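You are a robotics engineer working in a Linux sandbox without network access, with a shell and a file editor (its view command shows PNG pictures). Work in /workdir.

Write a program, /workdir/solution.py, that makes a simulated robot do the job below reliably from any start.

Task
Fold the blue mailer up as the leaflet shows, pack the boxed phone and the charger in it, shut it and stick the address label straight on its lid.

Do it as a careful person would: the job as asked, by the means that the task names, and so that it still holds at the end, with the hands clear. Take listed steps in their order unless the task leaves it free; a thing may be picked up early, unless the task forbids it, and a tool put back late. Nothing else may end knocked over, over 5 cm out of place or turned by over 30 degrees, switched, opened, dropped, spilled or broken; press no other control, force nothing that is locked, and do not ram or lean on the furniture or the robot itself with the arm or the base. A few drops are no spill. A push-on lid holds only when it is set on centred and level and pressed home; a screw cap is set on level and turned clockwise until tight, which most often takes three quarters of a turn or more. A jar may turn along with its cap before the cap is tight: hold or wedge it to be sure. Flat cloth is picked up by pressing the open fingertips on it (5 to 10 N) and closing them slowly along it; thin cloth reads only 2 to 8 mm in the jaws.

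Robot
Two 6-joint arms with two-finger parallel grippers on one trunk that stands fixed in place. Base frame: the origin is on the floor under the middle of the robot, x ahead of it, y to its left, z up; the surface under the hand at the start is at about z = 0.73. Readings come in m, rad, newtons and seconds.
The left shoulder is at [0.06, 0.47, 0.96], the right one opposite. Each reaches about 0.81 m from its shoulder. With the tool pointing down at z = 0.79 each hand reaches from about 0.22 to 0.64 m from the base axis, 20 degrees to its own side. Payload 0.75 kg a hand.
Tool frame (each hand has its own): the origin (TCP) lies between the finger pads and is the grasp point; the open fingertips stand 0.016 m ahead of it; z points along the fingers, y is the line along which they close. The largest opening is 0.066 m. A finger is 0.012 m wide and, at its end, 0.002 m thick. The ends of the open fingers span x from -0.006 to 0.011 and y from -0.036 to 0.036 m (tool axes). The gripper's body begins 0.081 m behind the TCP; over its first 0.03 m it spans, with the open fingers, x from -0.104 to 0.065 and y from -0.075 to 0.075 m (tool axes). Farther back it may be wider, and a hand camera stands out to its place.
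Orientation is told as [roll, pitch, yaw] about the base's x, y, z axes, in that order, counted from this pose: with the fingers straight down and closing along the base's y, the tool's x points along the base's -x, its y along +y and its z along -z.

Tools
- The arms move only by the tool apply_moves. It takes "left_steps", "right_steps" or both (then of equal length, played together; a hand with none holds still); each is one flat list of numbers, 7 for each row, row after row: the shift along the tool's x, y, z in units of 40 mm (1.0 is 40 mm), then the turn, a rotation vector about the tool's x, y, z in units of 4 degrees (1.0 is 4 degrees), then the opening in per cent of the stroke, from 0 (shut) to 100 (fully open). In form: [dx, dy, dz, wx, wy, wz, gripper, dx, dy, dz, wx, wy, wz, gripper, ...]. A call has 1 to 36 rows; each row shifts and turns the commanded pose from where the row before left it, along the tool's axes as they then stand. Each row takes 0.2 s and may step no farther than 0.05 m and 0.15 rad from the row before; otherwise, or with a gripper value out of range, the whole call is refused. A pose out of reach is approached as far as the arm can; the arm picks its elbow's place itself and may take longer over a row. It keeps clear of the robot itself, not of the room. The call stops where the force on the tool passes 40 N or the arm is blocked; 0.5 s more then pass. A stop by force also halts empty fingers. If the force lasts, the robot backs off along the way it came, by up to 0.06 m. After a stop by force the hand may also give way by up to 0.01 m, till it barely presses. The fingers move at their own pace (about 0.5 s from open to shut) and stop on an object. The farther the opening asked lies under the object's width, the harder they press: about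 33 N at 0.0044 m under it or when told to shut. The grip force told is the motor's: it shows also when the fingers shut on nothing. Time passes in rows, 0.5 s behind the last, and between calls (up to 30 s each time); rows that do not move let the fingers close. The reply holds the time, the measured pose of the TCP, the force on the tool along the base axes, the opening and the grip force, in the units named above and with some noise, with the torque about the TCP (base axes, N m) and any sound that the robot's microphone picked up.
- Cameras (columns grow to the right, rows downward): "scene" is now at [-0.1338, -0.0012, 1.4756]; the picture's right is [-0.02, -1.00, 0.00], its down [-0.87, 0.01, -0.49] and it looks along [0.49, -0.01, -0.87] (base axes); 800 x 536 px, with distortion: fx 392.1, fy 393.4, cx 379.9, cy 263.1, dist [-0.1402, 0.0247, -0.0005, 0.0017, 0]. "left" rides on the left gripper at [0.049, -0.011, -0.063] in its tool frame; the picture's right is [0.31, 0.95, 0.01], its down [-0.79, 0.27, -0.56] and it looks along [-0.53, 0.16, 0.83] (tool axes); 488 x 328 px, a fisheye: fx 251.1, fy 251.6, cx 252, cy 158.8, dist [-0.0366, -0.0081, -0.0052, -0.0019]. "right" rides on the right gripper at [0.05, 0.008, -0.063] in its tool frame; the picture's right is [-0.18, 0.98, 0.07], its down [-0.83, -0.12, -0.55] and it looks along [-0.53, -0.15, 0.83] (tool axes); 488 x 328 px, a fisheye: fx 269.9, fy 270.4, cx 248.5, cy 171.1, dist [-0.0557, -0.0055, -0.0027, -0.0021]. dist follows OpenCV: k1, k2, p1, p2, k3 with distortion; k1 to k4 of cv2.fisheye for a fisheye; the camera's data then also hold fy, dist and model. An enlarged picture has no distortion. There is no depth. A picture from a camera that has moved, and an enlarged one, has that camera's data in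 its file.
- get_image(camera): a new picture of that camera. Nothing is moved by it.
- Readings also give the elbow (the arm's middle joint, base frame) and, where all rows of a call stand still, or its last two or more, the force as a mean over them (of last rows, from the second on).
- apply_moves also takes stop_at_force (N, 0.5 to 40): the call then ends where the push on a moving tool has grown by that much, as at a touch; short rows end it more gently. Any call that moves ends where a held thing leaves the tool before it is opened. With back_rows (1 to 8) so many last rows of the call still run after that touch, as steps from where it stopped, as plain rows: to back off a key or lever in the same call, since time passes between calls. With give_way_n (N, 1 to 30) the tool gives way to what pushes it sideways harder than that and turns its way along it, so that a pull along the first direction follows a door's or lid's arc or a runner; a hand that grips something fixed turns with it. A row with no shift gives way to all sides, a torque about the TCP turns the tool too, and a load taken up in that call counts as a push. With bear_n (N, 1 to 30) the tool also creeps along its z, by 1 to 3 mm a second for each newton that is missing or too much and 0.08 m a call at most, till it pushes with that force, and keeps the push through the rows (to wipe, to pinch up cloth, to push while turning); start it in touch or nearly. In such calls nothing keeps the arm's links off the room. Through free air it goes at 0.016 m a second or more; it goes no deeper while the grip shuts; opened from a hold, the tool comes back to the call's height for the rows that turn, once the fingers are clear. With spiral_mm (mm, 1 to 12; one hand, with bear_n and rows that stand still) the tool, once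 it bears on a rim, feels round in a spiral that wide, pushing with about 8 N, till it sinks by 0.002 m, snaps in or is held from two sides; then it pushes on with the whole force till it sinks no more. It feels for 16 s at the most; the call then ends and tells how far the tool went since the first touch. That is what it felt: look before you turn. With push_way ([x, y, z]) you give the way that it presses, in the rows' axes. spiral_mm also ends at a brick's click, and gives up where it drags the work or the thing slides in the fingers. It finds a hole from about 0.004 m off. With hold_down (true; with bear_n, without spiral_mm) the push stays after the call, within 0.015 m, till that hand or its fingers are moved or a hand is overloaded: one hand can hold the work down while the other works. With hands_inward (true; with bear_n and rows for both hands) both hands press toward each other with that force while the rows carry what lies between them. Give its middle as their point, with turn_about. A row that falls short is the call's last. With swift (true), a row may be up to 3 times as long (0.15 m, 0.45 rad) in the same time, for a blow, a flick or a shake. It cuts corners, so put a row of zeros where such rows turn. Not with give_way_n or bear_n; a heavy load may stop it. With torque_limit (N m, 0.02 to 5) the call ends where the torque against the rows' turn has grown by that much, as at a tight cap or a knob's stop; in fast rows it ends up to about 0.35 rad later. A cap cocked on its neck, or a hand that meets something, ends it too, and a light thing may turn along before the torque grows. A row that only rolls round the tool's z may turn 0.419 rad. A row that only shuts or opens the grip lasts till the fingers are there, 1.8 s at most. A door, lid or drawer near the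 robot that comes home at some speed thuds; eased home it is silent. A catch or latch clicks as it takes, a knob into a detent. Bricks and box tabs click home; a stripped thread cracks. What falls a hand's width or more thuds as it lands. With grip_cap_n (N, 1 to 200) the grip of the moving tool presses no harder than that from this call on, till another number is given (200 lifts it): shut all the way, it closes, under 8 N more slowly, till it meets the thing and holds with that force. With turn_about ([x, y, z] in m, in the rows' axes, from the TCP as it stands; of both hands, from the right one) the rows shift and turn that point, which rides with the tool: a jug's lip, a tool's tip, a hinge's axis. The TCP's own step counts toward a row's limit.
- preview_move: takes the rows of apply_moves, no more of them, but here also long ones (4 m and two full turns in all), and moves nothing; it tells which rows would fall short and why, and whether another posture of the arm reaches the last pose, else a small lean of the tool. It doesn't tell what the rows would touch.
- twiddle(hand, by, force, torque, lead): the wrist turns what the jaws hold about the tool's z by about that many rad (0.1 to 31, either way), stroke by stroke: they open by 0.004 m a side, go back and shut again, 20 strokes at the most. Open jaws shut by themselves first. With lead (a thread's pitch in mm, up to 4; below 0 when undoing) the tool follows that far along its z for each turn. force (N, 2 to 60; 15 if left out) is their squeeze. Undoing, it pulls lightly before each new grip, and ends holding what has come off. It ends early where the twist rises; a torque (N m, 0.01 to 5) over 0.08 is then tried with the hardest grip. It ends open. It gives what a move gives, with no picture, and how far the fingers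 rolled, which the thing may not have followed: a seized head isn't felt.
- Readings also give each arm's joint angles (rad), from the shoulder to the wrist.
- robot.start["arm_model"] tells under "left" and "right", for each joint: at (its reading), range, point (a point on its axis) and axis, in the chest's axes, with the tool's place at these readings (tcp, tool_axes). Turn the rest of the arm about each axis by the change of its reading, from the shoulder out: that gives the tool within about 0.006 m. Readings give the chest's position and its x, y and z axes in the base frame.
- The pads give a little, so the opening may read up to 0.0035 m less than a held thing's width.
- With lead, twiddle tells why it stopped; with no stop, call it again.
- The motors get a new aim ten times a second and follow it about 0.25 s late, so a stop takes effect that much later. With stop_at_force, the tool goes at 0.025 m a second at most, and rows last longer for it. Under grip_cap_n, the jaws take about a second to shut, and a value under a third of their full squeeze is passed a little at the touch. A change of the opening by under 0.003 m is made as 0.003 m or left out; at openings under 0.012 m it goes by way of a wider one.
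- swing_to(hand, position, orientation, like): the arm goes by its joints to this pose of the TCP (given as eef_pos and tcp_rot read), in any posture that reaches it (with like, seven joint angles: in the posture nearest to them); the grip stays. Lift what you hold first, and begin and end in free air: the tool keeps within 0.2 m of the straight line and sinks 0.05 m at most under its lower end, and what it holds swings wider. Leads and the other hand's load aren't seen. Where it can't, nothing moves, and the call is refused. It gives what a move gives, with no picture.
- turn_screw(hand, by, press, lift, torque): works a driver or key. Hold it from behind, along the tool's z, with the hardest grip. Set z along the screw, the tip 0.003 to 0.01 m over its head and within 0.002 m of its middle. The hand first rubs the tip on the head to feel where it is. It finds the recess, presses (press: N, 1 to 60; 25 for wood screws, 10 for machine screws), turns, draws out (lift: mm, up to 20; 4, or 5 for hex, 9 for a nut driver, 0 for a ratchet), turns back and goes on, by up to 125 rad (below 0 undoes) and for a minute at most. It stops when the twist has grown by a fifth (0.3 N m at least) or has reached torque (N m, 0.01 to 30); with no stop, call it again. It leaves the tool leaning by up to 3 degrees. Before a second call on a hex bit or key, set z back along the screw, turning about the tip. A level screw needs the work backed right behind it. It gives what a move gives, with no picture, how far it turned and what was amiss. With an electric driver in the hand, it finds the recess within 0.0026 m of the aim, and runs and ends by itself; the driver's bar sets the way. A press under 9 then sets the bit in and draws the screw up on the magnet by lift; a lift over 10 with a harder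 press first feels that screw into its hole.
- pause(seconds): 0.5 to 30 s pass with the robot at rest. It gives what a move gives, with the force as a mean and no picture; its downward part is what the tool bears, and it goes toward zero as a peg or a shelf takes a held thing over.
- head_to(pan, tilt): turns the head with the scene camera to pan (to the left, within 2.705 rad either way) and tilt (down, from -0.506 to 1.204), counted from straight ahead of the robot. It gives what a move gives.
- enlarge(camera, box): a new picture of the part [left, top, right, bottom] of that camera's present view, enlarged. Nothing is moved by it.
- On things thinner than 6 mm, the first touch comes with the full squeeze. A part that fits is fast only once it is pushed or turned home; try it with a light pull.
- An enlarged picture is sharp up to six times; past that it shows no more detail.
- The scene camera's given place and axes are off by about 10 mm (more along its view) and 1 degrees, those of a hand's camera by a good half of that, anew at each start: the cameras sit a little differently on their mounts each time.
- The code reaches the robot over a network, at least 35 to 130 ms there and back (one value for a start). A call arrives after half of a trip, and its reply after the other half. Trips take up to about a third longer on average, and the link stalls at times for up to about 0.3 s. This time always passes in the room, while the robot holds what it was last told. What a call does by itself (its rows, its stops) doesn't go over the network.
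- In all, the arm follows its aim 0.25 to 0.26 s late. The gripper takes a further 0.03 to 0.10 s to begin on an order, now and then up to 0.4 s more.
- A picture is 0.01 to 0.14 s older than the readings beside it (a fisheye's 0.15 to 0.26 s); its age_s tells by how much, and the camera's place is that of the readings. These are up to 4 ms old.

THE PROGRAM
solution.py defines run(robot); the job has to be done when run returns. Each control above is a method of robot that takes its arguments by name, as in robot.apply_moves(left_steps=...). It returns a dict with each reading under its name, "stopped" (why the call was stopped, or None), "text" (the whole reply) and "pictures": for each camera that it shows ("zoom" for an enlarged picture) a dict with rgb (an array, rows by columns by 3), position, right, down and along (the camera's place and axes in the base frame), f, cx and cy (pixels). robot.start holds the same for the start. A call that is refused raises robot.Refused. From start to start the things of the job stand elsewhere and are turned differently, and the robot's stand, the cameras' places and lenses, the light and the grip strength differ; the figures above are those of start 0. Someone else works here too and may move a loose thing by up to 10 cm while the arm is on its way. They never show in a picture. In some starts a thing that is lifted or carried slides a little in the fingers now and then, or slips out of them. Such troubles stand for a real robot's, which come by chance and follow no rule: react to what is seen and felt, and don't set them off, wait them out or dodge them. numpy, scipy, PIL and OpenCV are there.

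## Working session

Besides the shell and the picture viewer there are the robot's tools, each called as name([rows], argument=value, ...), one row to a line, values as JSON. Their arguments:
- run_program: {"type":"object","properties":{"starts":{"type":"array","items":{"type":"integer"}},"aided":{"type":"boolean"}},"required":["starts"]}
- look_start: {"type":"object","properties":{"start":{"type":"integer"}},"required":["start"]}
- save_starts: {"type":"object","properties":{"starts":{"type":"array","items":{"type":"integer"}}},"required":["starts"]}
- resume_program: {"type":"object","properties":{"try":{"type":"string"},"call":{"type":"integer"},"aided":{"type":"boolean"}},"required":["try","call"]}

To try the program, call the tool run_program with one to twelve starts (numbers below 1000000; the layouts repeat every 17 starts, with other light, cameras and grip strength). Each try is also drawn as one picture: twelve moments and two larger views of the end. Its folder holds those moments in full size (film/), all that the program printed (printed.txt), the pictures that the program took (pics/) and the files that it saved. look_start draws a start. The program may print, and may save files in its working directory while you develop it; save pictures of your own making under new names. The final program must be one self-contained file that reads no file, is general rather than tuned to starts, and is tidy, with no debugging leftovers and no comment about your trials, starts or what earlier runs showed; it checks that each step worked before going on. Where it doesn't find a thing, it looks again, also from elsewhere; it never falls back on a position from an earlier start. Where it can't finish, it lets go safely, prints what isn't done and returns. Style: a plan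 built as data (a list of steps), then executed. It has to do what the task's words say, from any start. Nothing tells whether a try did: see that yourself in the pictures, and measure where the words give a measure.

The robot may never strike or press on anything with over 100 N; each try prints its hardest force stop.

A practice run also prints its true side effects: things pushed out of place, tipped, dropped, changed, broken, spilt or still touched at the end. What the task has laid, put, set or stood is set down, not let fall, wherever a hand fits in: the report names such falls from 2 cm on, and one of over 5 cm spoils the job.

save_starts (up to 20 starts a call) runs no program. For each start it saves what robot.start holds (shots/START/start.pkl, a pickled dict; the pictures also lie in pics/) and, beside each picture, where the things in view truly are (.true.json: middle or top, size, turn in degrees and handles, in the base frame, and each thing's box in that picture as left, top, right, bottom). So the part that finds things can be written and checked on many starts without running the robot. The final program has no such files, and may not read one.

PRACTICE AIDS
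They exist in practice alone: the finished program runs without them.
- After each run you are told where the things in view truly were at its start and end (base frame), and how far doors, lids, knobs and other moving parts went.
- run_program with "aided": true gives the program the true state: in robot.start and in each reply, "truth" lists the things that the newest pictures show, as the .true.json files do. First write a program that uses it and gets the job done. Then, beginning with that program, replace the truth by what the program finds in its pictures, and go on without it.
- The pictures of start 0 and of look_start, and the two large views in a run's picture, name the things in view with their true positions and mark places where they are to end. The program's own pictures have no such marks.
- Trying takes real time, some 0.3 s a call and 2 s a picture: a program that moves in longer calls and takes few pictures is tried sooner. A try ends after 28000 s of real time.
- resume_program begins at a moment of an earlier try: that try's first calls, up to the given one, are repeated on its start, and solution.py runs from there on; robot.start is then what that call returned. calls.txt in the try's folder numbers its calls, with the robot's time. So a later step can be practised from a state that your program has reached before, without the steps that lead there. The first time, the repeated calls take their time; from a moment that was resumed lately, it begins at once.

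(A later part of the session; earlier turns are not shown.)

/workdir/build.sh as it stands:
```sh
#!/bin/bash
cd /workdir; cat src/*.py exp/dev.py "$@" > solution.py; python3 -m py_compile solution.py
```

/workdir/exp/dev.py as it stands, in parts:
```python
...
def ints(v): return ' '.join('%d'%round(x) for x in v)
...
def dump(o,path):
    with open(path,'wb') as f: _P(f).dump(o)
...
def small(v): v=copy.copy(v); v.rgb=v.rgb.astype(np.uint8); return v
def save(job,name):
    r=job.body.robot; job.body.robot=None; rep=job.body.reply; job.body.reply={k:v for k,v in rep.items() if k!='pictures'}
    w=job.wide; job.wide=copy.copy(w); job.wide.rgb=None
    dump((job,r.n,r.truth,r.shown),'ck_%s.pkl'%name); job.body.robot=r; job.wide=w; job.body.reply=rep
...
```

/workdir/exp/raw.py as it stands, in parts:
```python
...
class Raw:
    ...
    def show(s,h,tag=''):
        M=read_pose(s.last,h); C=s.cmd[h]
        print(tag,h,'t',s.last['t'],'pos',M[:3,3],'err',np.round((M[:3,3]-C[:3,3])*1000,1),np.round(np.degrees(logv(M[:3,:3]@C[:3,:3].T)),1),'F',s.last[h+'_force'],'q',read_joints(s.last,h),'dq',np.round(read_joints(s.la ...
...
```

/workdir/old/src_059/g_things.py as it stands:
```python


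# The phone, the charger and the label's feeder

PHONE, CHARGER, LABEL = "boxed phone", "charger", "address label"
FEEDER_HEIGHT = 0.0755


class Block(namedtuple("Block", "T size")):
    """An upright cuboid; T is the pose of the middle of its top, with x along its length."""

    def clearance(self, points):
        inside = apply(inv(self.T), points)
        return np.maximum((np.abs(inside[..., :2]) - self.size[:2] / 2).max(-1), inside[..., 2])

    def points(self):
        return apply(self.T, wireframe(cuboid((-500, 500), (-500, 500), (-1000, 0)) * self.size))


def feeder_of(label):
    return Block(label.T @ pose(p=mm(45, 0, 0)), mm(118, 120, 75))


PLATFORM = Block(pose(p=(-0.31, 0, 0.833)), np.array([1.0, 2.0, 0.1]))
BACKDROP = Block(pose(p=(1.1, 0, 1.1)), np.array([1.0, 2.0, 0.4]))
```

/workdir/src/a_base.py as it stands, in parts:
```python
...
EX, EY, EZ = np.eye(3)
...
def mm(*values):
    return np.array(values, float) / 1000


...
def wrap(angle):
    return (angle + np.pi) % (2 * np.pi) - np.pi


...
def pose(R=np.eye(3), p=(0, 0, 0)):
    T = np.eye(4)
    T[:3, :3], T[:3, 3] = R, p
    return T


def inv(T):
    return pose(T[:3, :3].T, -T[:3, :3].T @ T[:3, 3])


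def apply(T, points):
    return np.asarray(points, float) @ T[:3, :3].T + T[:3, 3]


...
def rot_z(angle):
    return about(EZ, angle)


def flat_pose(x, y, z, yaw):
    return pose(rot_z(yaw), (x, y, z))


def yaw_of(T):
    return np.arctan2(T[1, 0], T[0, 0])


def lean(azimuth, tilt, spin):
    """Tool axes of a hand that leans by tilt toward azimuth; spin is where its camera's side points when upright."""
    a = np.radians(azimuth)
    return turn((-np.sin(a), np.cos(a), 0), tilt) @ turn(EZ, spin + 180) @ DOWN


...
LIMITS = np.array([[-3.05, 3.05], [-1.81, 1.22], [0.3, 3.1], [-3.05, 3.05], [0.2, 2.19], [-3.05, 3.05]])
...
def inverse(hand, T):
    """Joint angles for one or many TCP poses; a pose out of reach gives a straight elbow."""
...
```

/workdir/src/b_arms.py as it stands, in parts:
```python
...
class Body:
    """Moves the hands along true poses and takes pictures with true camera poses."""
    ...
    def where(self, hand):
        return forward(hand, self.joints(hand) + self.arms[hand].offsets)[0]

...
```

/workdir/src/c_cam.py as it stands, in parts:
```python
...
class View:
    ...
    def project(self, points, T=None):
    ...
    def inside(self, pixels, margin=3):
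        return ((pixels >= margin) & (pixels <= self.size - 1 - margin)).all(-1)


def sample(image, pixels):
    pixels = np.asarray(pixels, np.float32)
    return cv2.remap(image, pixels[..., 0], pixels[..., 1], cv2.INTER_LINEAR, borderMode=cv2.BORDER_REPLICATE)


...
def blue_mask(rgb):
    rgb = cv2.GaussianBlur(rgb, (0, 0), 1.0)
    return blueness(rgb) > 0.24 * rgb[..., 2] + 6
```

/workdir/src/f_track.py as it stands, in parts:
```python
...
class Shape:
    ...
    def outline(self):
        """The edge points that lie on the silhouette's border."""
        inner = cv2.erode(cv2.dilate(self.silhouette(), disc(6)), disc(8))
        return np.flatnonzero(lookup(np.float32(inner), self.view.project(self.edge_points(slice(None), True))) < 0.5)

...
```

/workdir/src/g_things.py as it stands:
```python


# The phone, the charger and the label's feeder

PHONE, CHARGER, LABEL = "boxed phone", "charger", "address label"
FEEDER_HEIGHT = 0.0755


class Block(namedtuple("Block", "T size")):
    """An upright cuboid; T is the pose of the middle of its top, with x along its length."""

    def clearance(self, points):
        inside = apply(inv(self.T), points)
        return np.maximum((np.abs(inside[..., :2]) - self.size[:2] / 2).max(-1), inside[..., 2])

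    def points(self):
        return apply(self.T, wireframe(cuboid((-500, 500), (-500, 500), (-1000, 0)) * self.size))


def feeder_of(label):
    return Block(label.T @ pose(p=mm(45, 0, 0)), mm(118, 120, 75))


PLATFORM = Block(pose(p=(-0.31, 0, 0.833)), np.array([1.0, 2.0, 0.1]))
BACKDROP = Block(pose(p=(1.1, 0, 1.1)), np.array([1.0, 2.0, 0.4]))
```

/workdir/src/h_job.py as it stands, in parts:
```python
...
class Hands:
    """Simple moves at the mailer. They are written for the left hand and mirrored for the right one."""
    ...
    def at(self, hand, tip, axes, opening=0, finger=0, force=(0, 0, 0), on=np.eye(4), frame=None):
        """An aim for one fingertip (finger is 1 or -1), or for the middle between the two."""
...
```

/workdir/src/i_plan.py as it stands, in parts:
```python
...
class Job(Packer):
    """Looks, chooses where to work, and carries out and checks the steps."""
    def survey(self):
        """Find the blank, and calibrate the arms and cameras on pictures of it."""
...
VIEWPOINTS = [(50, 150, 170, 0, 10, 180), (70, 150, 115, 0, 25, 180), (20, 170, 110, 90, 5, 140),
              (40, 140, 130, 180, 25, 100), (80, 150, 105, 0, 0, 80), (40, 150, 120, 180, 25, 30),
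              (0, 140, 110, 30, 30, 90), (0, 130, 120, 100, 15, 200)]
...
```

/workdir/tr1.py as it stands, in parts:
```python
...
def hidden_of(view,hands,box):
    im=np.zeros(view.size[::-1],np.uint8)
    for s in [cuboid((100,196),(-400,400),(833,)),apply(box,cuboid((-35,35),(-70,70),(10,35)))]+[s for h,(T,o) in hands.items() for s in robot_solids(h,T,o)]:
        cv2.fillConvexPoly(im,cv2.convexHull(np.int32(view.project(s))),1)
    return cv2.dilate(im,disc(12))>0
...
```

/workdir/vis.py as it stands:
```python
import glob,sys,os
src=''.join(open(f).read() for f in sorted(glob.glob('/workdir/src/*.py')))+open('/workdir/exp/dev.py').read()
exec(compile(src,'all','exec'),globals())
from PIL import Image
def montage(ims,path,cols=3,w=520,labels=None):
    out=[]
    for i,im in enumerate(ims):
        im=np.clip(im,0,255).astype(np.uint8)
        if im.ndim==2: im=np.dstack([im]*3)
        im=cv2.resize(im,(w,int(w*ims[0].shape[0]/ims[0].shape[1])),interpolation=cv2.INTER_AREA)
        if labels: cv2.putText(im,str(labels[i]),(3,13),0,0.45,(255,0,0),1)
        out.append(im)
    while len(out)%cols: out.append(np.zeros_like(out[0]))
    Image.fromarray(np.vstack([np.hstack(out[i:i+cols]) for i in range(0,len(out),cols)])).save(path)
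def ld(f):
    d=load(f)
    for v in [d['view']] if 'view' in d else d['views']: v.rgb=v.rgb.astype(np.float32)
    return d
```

View /workdir/pics/m2.png

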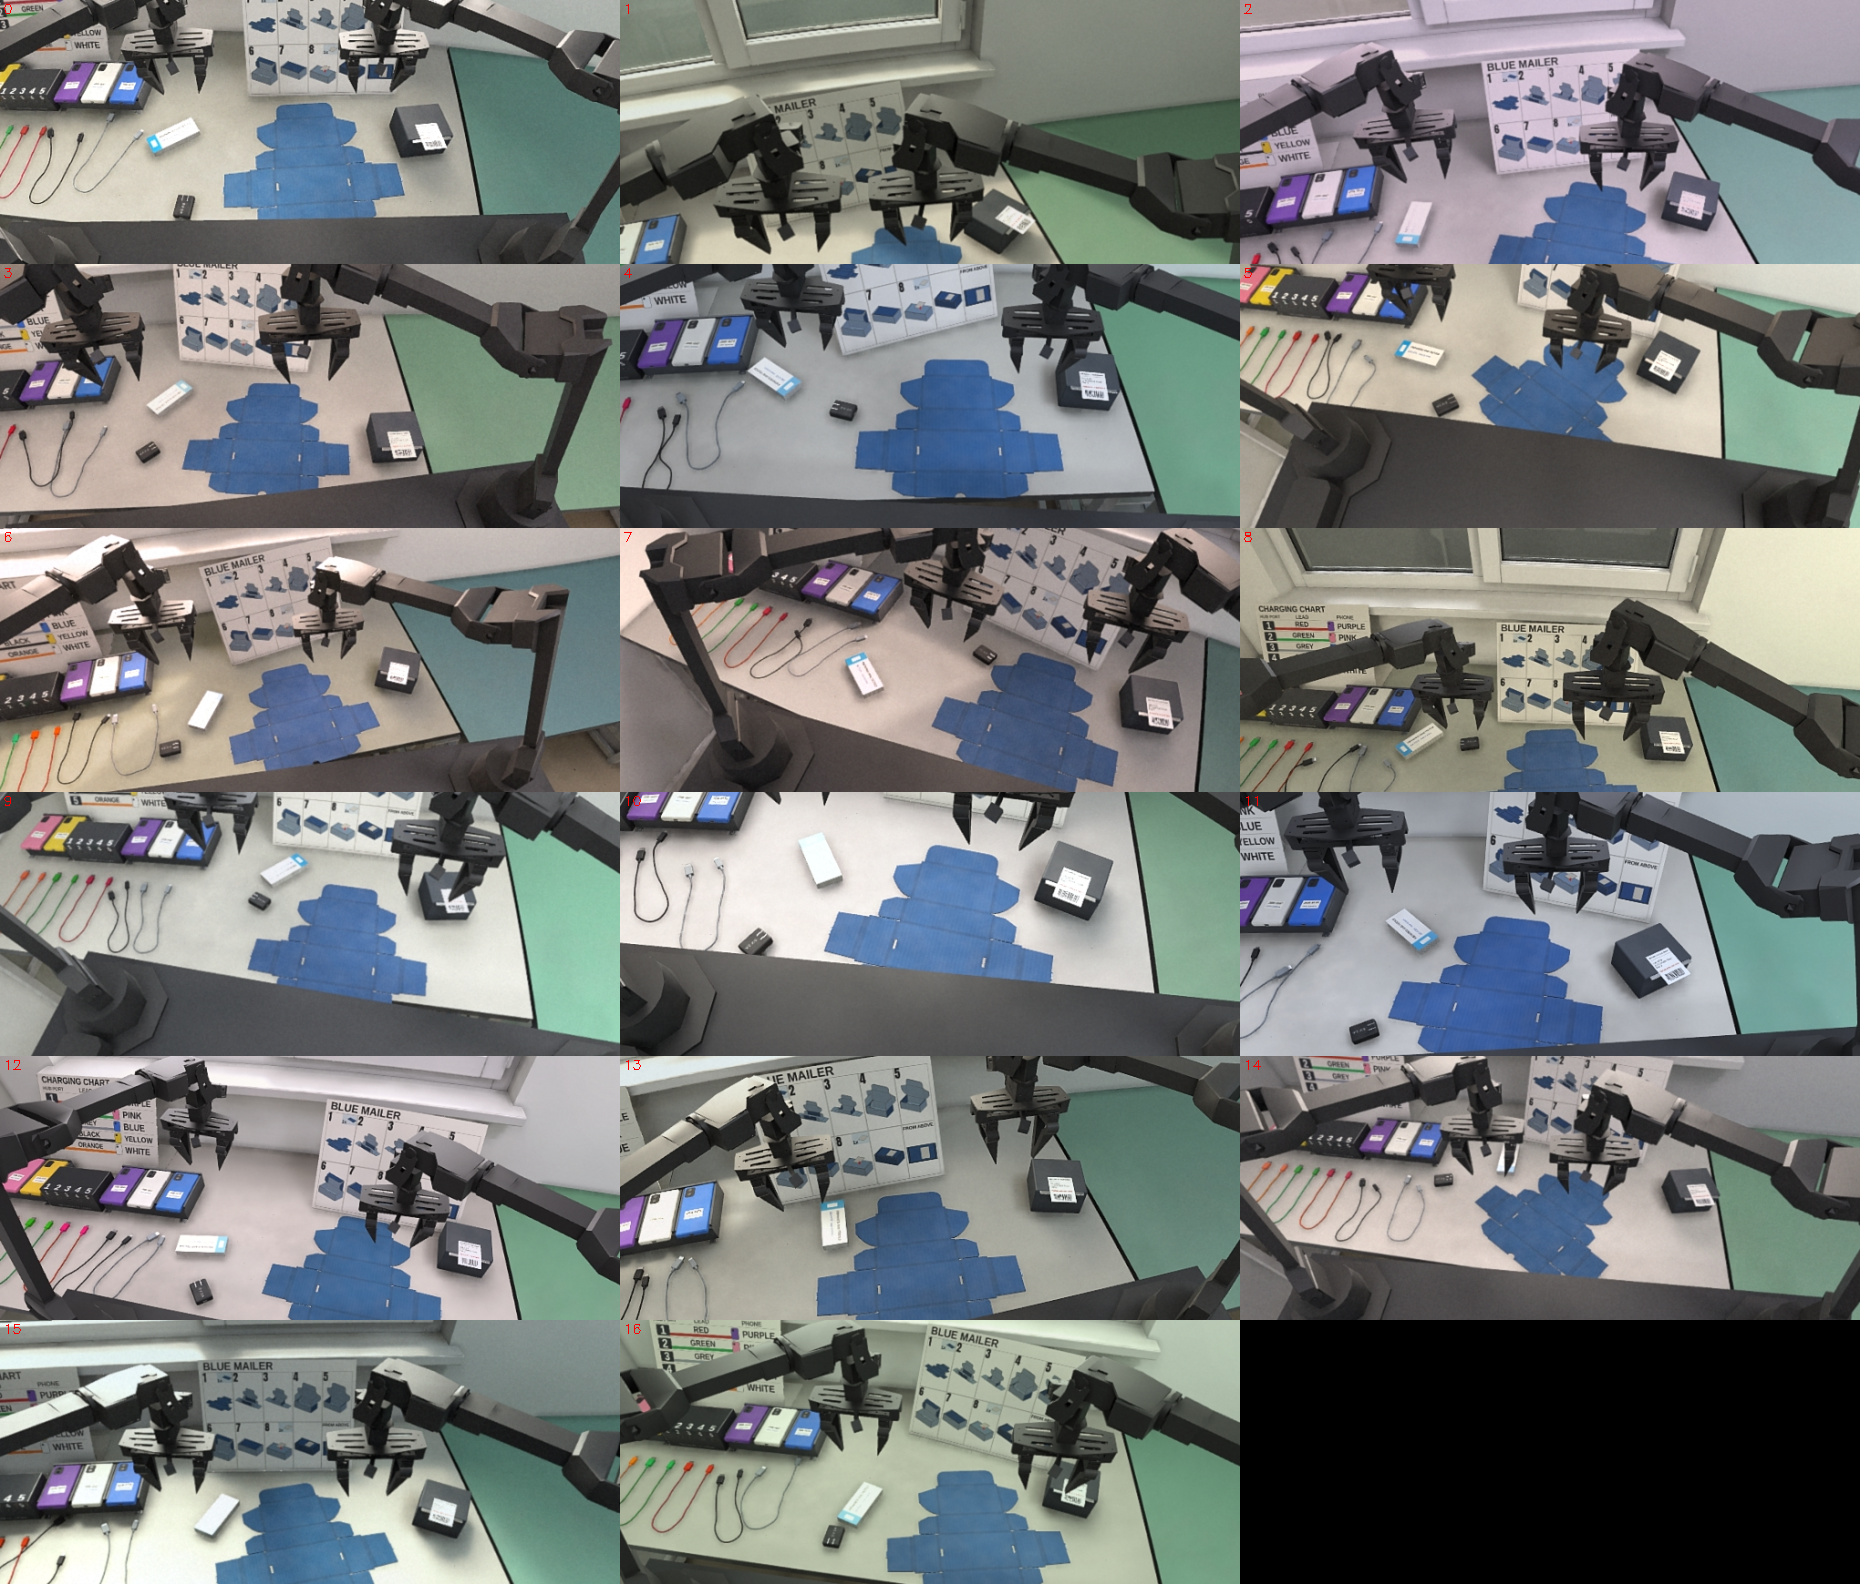

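```bash
cd /workdir && cat >> src/g_things.py <<'EOF'

# A thing's usual size, the height of the outline that it shows and that outline's size, and its least contrast.
Look = namedtuple("Look", "size height outline contrast")
LOOKS = {PHONE: Look(mm(132, 56, 17), 0.017, mm(132, 56), 0.06),
         CHARGER: Look(mm(57, 41, 17), 0.0085, mm(62, 46), 0.4),
         LABEL: Look(mm(76, 56, 0), FEEDER_HEIGHT, mm(76, 56), 0.4)}


def standing_out(name, rgb):
    """A picture in which the thing is lighter than what lies round it."""
    red, green, blue = np.moveaxis(np.log(cv2.GaussianBlur(rgb, (0, 0), 0.7) + 10), -1, 0)
    if name == PHONE:
        return (green + blue) / 2 + np.clip(2 * (np.minimum(green, blue) - red) - 0.1, 0, 0.4)
    if name == CHARGER:
        return -np.where(blue_mask(rgb), np.percentile(blue, 70), np.maximum(red, blue))
    return red


def find_outline(view, name, T, reach, turns, hidden):
    """The best place for a thing's outline in the plane of T, within reach of it, and how well its four sides show."""
    look, cell = LOOKS[name], 0.002
    light, (a, b) = standing_out(name, view.rgb), np.round(look.outline / 2 / cell).astype(int)
    band = 3 if name == CHARGER else 1
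    half = np.hypot(*reach) + look.outline[0] / 2 + 0.02
    grid = np.stack([*np.meshgrid(*[np.arange(-half, half, cell)] * 2, [0], indexing="ij")], -1)[:, :, 0]
    best = (-np.inf, T)
    for yaw in np.radians(turns):
        places = grid @ rot_z(yaw).T
        pixels = view.project(apply(T, places))
        top, seen = sample(light, pixels), view.inside(pixels) & (sample(np.uint8(hidden), pixels) == 0)
        sides = []
        for (axis, far, length), s in product(((0, a, (2 * b - 3, 1)), (1, b, (1, 2 * a - 3))), (1, -1)):
            step = np.tanh((np.roll(top, s * band, axis) - np.roll(top, -s * (band + 1), axis)) / look.contrast)
            sides.append(np.roll(cv2.blur(step * seen, length), -s * far, axis))
        score = np.where((np.abs(places[..., :2]) <= reach).all(-1), 0.75 * np.mean(sides, 0) + 0.25 * np.min(sides, 0), -1)
        if score.max() > best[0]:
            best = (score.max(), T @ pose(rot_z(yaw), places.reshape(-1, 3)[score.argmax()]))
    return best[::-1]


def fit_outline(view, name, T, outline, ends=1.0):
    """The exact pose and size of an outline that lies near T, and the share of it that shows."""
    light, steps = standing_out(name, view.rgb), np.arange(-8, 8.01, 0.25)
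    normals = np.repeat([EX, -EX, EY, -EY], [10, 10, 20, 20], 0)
    along = np.cross(EZ, normals) * np.concatenate([np.linspace(-0.8, 0.8, n) for n in (10, 10, 20, 20)])[:, None]
    size = 1000 * np.array([*outline, 0])
    for width in (5, 2.5):
        rim = (normals + along) * size / 2
        pixels = view.project(apply(T, (rim[:, None] + steps[:, None] * normals[:, None]) / 1000))
        fall = -8 * ndimage.gaussian_filter1d(sample(light, pixels), 2, axis=1, order=1) / LOOKS[name].contrast
        weighted = np.log1p(np.maximum(fall, 0)) / (1 + 0.3 * (steps / width) ** 2)
        good = (weighted.max(1) > 0.25) & view.inside(pixels).all(1)
        terms = np.column_stack([normals[:, :2], np.cross(rim, normals)[:, 2] / 50 * np.where(normals[:, 0], ends, 1),
                                 np.abs(normals[:, :2]) / 2])[good]
        fit = least_squares(lambda x: np.r_[terms @ x - steps[weighted.argmax(1)][good], 0.02 * x[:3],
                                            np.tile(0.2 * (x[3:] + size[:2] - 1000 * outline), 6)],
                            np.zeros(5), loss="soft_l1" if width > 3 else "cauchy", f_scale=0.5)
        T, size = T @ flat_pose(*fit.x[:2] / 1000, 0, fit.x[2] / 50), size + [*fit.x[3:], 0]
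    return T, size[:2] / 1000, (np.abs(fit.fun[:good.sum()]) < 1).sum() / len(good)
EOF
cat > th1.py <<'EOF'
__name__='x'; exec(open('/workdir/tr1.py').read())
ims=[];labs=[]
for run in sys.argv[1:]:
  for f in sorted(glob.glob('/workdir/runs/%s/area_*.pkl'%run)+glob.glob('/workdir/runs/%s/thing_*.pkl'%run),key=lambda f:(f[:28],f[-7:])):
    d=ld(f); v=d['view']; n=d['name']; t=d['truth'][n]; L=LOOKS[n]; z=d['box'][2,3]+L.height; t0=time.time()
    TT=flat_pose(*t['centre'][:2],z,np.radians(t['yaw']+90*(n==LABEL)))
    hid=hidden_of(v,d['hands'],d['box']) if v.camera=='scene' else np.zeros(v.size[::-1])
    if 'area' in f: T,s=find_outline(v,n,pose(p=(0.44,-0.3 if n==LABEL else 0.25,z)),(0.25,0.3),np.arange(-90,90,3),hid)
    else: T,s=find_outline(v,n,TT@flat_pose(.004,-.005,0,.05),(0.02,0.02),np.arange(-15,16,1.5),hid)
    T2,sz,sh=fit_outline(v,n,T,L.outline); E=inv(TT)@T2; E1=inv(TT)@T
    print(f[14:-4],v.camera[0],n[:5],'s%.2f sh%.2f'%(s,sh),'coarse',ints(E1[:2,3]*1000),'fine',(T2-TT)[:2,3]*1000,'%.1f'%np.degrees(wrap(2*yaw_of(E))/2),sz*1000,np.array(t['size'])*1000,'%.1fs'%(time.time()-t0))
EOF
python3 th1.py 059_start8 059_start13 059_start14 059_start5
```

```text
059_start8/area_031 s boxed s1.00 sh1.00 coarse 3 -2 fine [ 1.6 -3.9] -0.7 [131.3  55.8] [132.  56.  17.] 1.6s
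059_start8/area_033 s charg s0.95 sh0.98 coarse 2 1 fine [ 1.7 -1.9] -0.3 [53.7 49.9] [54. 39. 18.] 1.4s
059_start8/area_035 s addre s0.98 sh1.00 coarse -4 1 fine [-2.1  1.2] -0.7 [77.3 56.2] [56. 76.  0.] 1.4s
059_start8/area_044 s charg s0.93 sh0.98 coarse 1 2 fine [ 2.2 -1.7] -0.1 [53.8 50.2] [54. 39. 18.] 1.3s
059_start8/area_412 s addre s0.98 sh1.00 coarse -4 1 fine [-2.1  1.2] -0.6 [77.3 56.2] [56. 76.  0.] 1.4s
059_start8/thing_032 s boxed s1.00 sh1.00 coarse 4 -3 fine [ 1.4 -4.4] -0.7 [131.1  55.7] [132.  56.  17.] 0.1s
059_start8/thing_034 s charg s0.95 sh0.98 coarse 3 2 fine [ 1.7 -2. ] -0.4 [53.6 49.9] [54. 39. 18.] 0.0s
059_start8/thing_036 s addre s0.98 sh1.00 coarse -2 1 fine [-2.4  1. ] -0.5 [76.7 55.9] [56. 76.  0.] 0.0s
059_start8/thing_038 l charg s0.78 sh0.90 coarse 3 2 fine [ 2.7 -3.6] -0.5 [58.2 39.6] [54. 39. 18.] 0.0s
059_start8/thing_045 s charg s0.95 sh0.95 coarse 2 2 fine [ 1.9 -1.8] -0.1 [53.6 50.2] [54. 39. 18.] 0.0s
059_start8/thing_314 l boxed s0.93 sh0.87 coarse 4 1 fine [ 1.8 -2.2] -0.8 [131.7  56.1] [132.  56.  17.] 0.0s
059_start8/thing_331 l charg s0.94 sh0.97 coarse 5 2 fine [ 3.1 -3.4] -0.1 [57.9 39.7] [54. 39. 18.] 0.0s
059_start8/thing_413 s addre s0.98 sh1.00 coarse -2 1 fine [-2.4  1. ] -0.5 [76.7 55.9] [56. 76.  0.] 0.0s
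059_start13/area_031 s boxed s1.00 sh1.00 coarse 5 7 fine [-4.1 -5.1] -1.0 [132.3  55.8] [132.  56.  17.] 1.5s
059_start13/area_033 s charg s0.65 sh0.18 coarse -131 343 fine [303.3 204.9] 20.8 [62.2 45. ] [54. 38. 17.] 1.3s
059_start13/area_035 s addre s0.98 sh1.00 coarse -9 -4 fine [-10.   -1.1] -0.7 [77.3 56.3] [56. 76.  0.] 1.3s
059_start13/area_044 s charg s0.90 sh0.93 coarse 2 -3 fine [-0.1 -3.9] -0.2 [55.8 45. ] [54. 38. 17.] 1.2s
059_start13/area_053 s boxed s1.00 sh1.00 coarse 2 7 fine [-2.4 -6.8] -0.9 [131.2  55.5] [132.  56.  17.] 1.5s
059_start13/thing_032 s boxed s1.00 sh1.00 coarse 4 5 fine [-4.6 -5.3] -1.0 [131.4  55.6] [132.  56.  17.] 0.0s
059_start13/thing_034 s charg s0.51 sh0.92 coarse 2 0 fine [-1.1 -3.2] -0.5 [55.1 44.3] [54. 38. 17.] 0.0s
059_start13/thing_036 s addre s0.98 sh1.00 coarse -10 -3 fine [-10.3  -1.1] -0.7 [76.8 55.8] [56. 76.  0.] 0.0s
059_start13/thing_038 l charg s0.79 sh0.85 coarse 1 -4 fine [-2.3 -3.8] -0.4 [56.9 39.6] [54. 38. 17.] 0.0s
059_start13/thing_045 s charg s0.91 sh0.93 coarse 3 -4 fine [-0.  -4.1] -0.2 [55.9 45.2] [54. 38. 17.] 0.0s
059_start13/thing_047 l boxed s0.90 sh0.92 coarse 2 3 fine [-2.7 -5.6] -0.9 [133.8  56.7] [132.  56.  17.] 0.0s
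059_start13/thing_054 s boxed s1.00 sh1.00 coarse 2 7 fine [-2.6 -7. ] -0.9 [131.1  55.4] [132.  56.  17.] 0.0s
059_start13/thing_362 l boxed s0.54 sh0.82 coarse 0 7 fine [-0.8 -5.3] -1.0 [132.   56.5] [132.  56.  17.] 0.0s
059_start13/thing_372 l boxed s0.52 sh0.73 coarse 0 5 fine [-2.  -4.7] -1.1 [132.   56.4] [132.  56.  17.] 0.0s
059_start13/thing_374 l boxed s0.54 sh0.82 coarse 2 5 fine [-2.9 -4.6] -1.1 [132.   56.1] [132.  56.  17.] 0.0s
059_start13/thing_391 l boxed s0.43 sh0.57 coarse -2 5 fine [-2. -5.] -0.3 [132.   56.6] [132.  56.  17.] 0.0s
059_start13/thing_393 l boxed s0.55 sh0.82 coarse -3 5 fine [-1.7 -4.8] -0.4 [132.   56.5] [132.  56.  17.] 0.0s
059_start13/thing_403 l boxed s0.28 sh0.38 coarse -4 -5 fine [5. 4.] -0.7 [132.   56.5] [132.  56.  17.] 0.0s
059_start13/thing_405 l boxed s0.49 sh0.67 coarse -2 3 fine [-1.6 -4.1] -0.5 [132.   56.1] [132.  56.  17.] 0.0s
059_start13/thing_407 l boxed s0.55 sh0.82 coarse -3 5 fine [-1.6 -4.1] -0.7 [132.   56.3] [132.  56.  17.] 0.0s
059_start14/area_031 s boxed s1.00 sh1.00 coarse -4 5 fine [-3.1  5.9] 0.9 [130.9  55.6] [132.  56.  17.] 1.5s
059_start14/area_033 s charg s0.96 sh0.93 coarse 2 7 fine [-6.9  2.8] 0.8 [60.6 52. ] [59. 42. 16.] 1.3s
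059_start14/area_035 s addre s0.97 sh1.00 coarse 11 3 fine [9.5 4.7] 1.1 [77.5 56.9] [56. 76.  0.] 1.3s
059_start14/area_044 s boxed s1.00 sh1.00 coarse -6 3 fine [-4.8  4. ] 1.0 [131.1  55.5] [132.  56.  17.] 1.5s
059_start14/thing_032 s boxed s1.00 sh1.00 coarse -5 5 fine [-3.8  5.6] 0.8 [131.1  55.4] [132.  56.  17.] 0.0s
059_start14/thing_034 s charg s0.97 sh0.97 coarse 3 8 fine [-6.9  2.5] 0.8 [60.9 52.3] [59. 42. 16.] 0.0s
059_start14/thing_036 s addre s0.97 sh1.00 coarse 12 3 fine [9.3 4.7] 1.1 [76.8 56.3] [56. 76.  0.] 0.0s
059_start14/thing_038 l boxed s0.75 sh0.75 coarse -3 7 fine [-3.1  6. ] 1.0 [129.8  55.1] [132.  56.  17.] 0.0s
059_start14/thing_045 s boxed s1.00 sh1.00 coarse -6 2 fine [-5.4  3.8] 1.0 [131.   55.3] [132.  56.  17.] 0.1s
059_start5/area_031 s boxed s1.00 sh1.00 coarse 0 -4 fine [-3.4  0.8] 1.2 [130.9  55.7] [132.  56.  17.] 1.5s
059_start5/area_033 s charg s0.64 sh1.00 coarse -2 -5 fine [-0.3  0.3] 1.1 [59.7 49.4] [60. 43. 17.] 1.3s
059_start5/area_035 s addre s0.97 sh1.00 coarse 3 9 fine [6.2 5.9] 1.2 [77.6 56.6] [56. 76.  0.] 1.3s
059_start5/area_044 s boxed s1.00 sh1.00 coarse -1 -5 fine [-3.8  1.5] 0.4 [131.4  55.7] [132.  56.  17.] 1.4s
059_start5/area_053 s charg s0.98 sh1.00 coarse -1 2 fine [-1.6  0.2] 0.9 [59.8 50.8] [60. 43. 17.] 1.2s
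059_start5/thing_032 s boxed s1.00 sh1.00 coarse 0 -3 fine [-3.5  0.4] 1.2 [130.8  55.4] [132.  56.  17.] 0.0s
059_start5/thing_034 s charg s0.74 sh1.00 coarse -1 -2 fine [-0.2  0.2] 1.1 [59.8 49.6] [60. 43. 17.] 0.0s
059_start5/thing_036 s addre s0.97 sh1.00 coarse 2 7 fine [6.  5.6] 1.1 [76.9 56. ] [56. 76.  0.] 0.0s
059_start5/thing_038 l boxed s0.43 sh0.65 coarse 18 -3 fine [ -4.6 -12.7] 1.1 [130.   55.2] [132.  56.  17.] 0.0s
059_start5/thing_045 s boxed s1.00 sh1.00 coarse 0 -3 fine [-4.1  1. ] 0.4 [130.8  55.5] [132.  56.  17.] 0.1s
059_start5/thing_047 l charg s0.70 sh0.92 coarse -3 -3 fine [-0.2  0.2] 1.1 [61.8 44.1] [60. 43. 17.] 0.0s
059_start5/thing_054 s charg s0.99 sh0.98 coarse -2 3 fine [-1.5  0.2] 0.9 [59.8 51.2] [60. 43. 17.] 0.0s
```

```bash
cd /workdir && cat > exp/cal.py <<'EOF'
EXTRA=[(120,330,150,90,30,90),(180,270,130,110,30,60),(10,320,150,80,25,110),(150,130,130,140,30,90),(-30,100,150,60,20,130),(60,200,120,90,55,180),(120,260,120,100,50,150),(80,180,120,90,55,10)]
def main(robot):
    global calibrate
    VIEWPOINTS.extend(EXTRA); c=calibrate
    def cal(body,sightings,blank):
        dump(dict(s=[(small(v),e) for v,e in sightings],blank=blank,truth=robot.truth,head=body.head_error),'sight%d.pkl'%(len(sightings)>1)); print(len(sightings)); return c(body,sightings,blank)
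    calibrate=cal; L=Body.look
    def look(b,*a):
        v=L(b,*a); v.n=robot.n; return v
    Body.look=look
    job=Job(Body(robot)); job.survey(); save(job,'cal')
EOF
./build.sh exp/truth.py exp/cal.py; python3 - <<'EOF'
exec(open('/workdir/vis.py').read()); exec(open('/workdir/exp/cal.py').read())
np.set_printoptions(precision=2)
h=Hands(None)
for v in VIEWPOINTS+EXTRA:
    qs=np.array([inverse('left',h.at('left',v[:3],lean(*v[3:]),66,frame=flat_pose(x,y,0.73,0)).T) for x in (.3,.36) for y in (-.05,.05)]); print(v,qs.min(0),qs.max(0),((qs>LIMITS[:,0]+.05)&(qs<LIMITS[:,1]-.05)).all())
EOF
```

```text
(50, 150, 170, 0, 10, 180) [0.61 0.31 0.99 0.1  1.31 0.58] [0.84 0.7  1.65 0.13 1.57 0.82] True
(70, 150, 115, 0, 25, 180) [0.53 0.59 0.52 0.21 1.47 0.5 ] [0.74 1.08 1.44 0.29 1.88 0.71] True
(20, 170, 110, 90, 5, 140) [ 0.63  0.19  1.55  0.07  0.84 -0.12] [0.9  0.5  2.05 0.09 1.03 0.17] True
(40, 140, 130, 180, 25, 100) [ 0.85  0.16  1.58 -0.57  0.7  -0.19] [ 1.11  0.48  2.09 -0.48  0.88  0.02] True
(80, 150, 105, 0, 0, 80) [ 0.62  0.39  1.14 -0.    0.99 -1.12] [ 0.86  0.74  1.76 -0.    1.26 -0.88] True
(40, 150, 120, 180, 25, 30) [ 0.83  0.16  1.64 -0.6   0.65 -1.39] [ 1.1   0.47  2.15 -0.49  0.84 -1.18] True
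(0, 140, 110, 30, 30, 90) [ 0.53  0.39  1.3   0.47  1.19 -1.24] [ 0.78  0.7   1.85  0.54  1.37 -1.03] True
(0, 130, 120, 100, 15, 200) [0.68 0.13 1.64 0.16 0.68 0.86] [0.96 0.44 2.13 0.25 0.84 1.21] True
(120, 330, 150, 90, 30, 90) [-0.04  0.2   1.7   0.58  0.94 -1.95] [ 0.23  0.38  2.    0.65  1.14 -1.69] True
(180, 270, 130, 110, 30, 60) [ 0.11  0.3   1.54  0.56  0.7  -2.42] [ 0.37  0.53  1.92  0.68  0.88 -2.11] True
(10, 320, 150, 80, 25, 110) [ 0.04 -0.09  2.05  0.5   0.89 -1.48] [ 0.4   0.14  2.34  0.56  1.06 -1.18] True
(150, 130, 130, 140, 30, 90) [ 0.54  0.29  1.42 -0.11  0.39 -1.15] [ 0.81  0.59  1.94  0.16  0.61 -0.68] True
(-30, 100, 150, 60, 20, 130) [ 0.7   0.16  1.47  0.37  0.94 -0.38] [ 0.96  0.49  1.99  0.42  1.09 -0.1 ] True
(60, 200, 120, 90, 55, 180) [ 0.12  0.3   1.94  1.24  0.83 -0.9 ] [ 0.44  0.48  2.28  1.51  1.04 -0.66] True
(120, 260, 120, 100, 50, 150) [-0.01  0.31  1.87  1.13  0.78 -1.43] [ 0.29  0.48  2.17  1.37  0.99 -1.19] True
(80, 180, 120, 90, 55, 10) [0.17 0.34 1.84 1.25 0.82 2.47] [0.47 0.53 2.21 1.5  1.02 2.73] True
```

```bash
cd /workdir && sed -i 's/,(80,180,120,90,55,10)//' exp/cal.py && ./build.sh exp/truth.py exp/cal.py
```

```text
(no output)
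```

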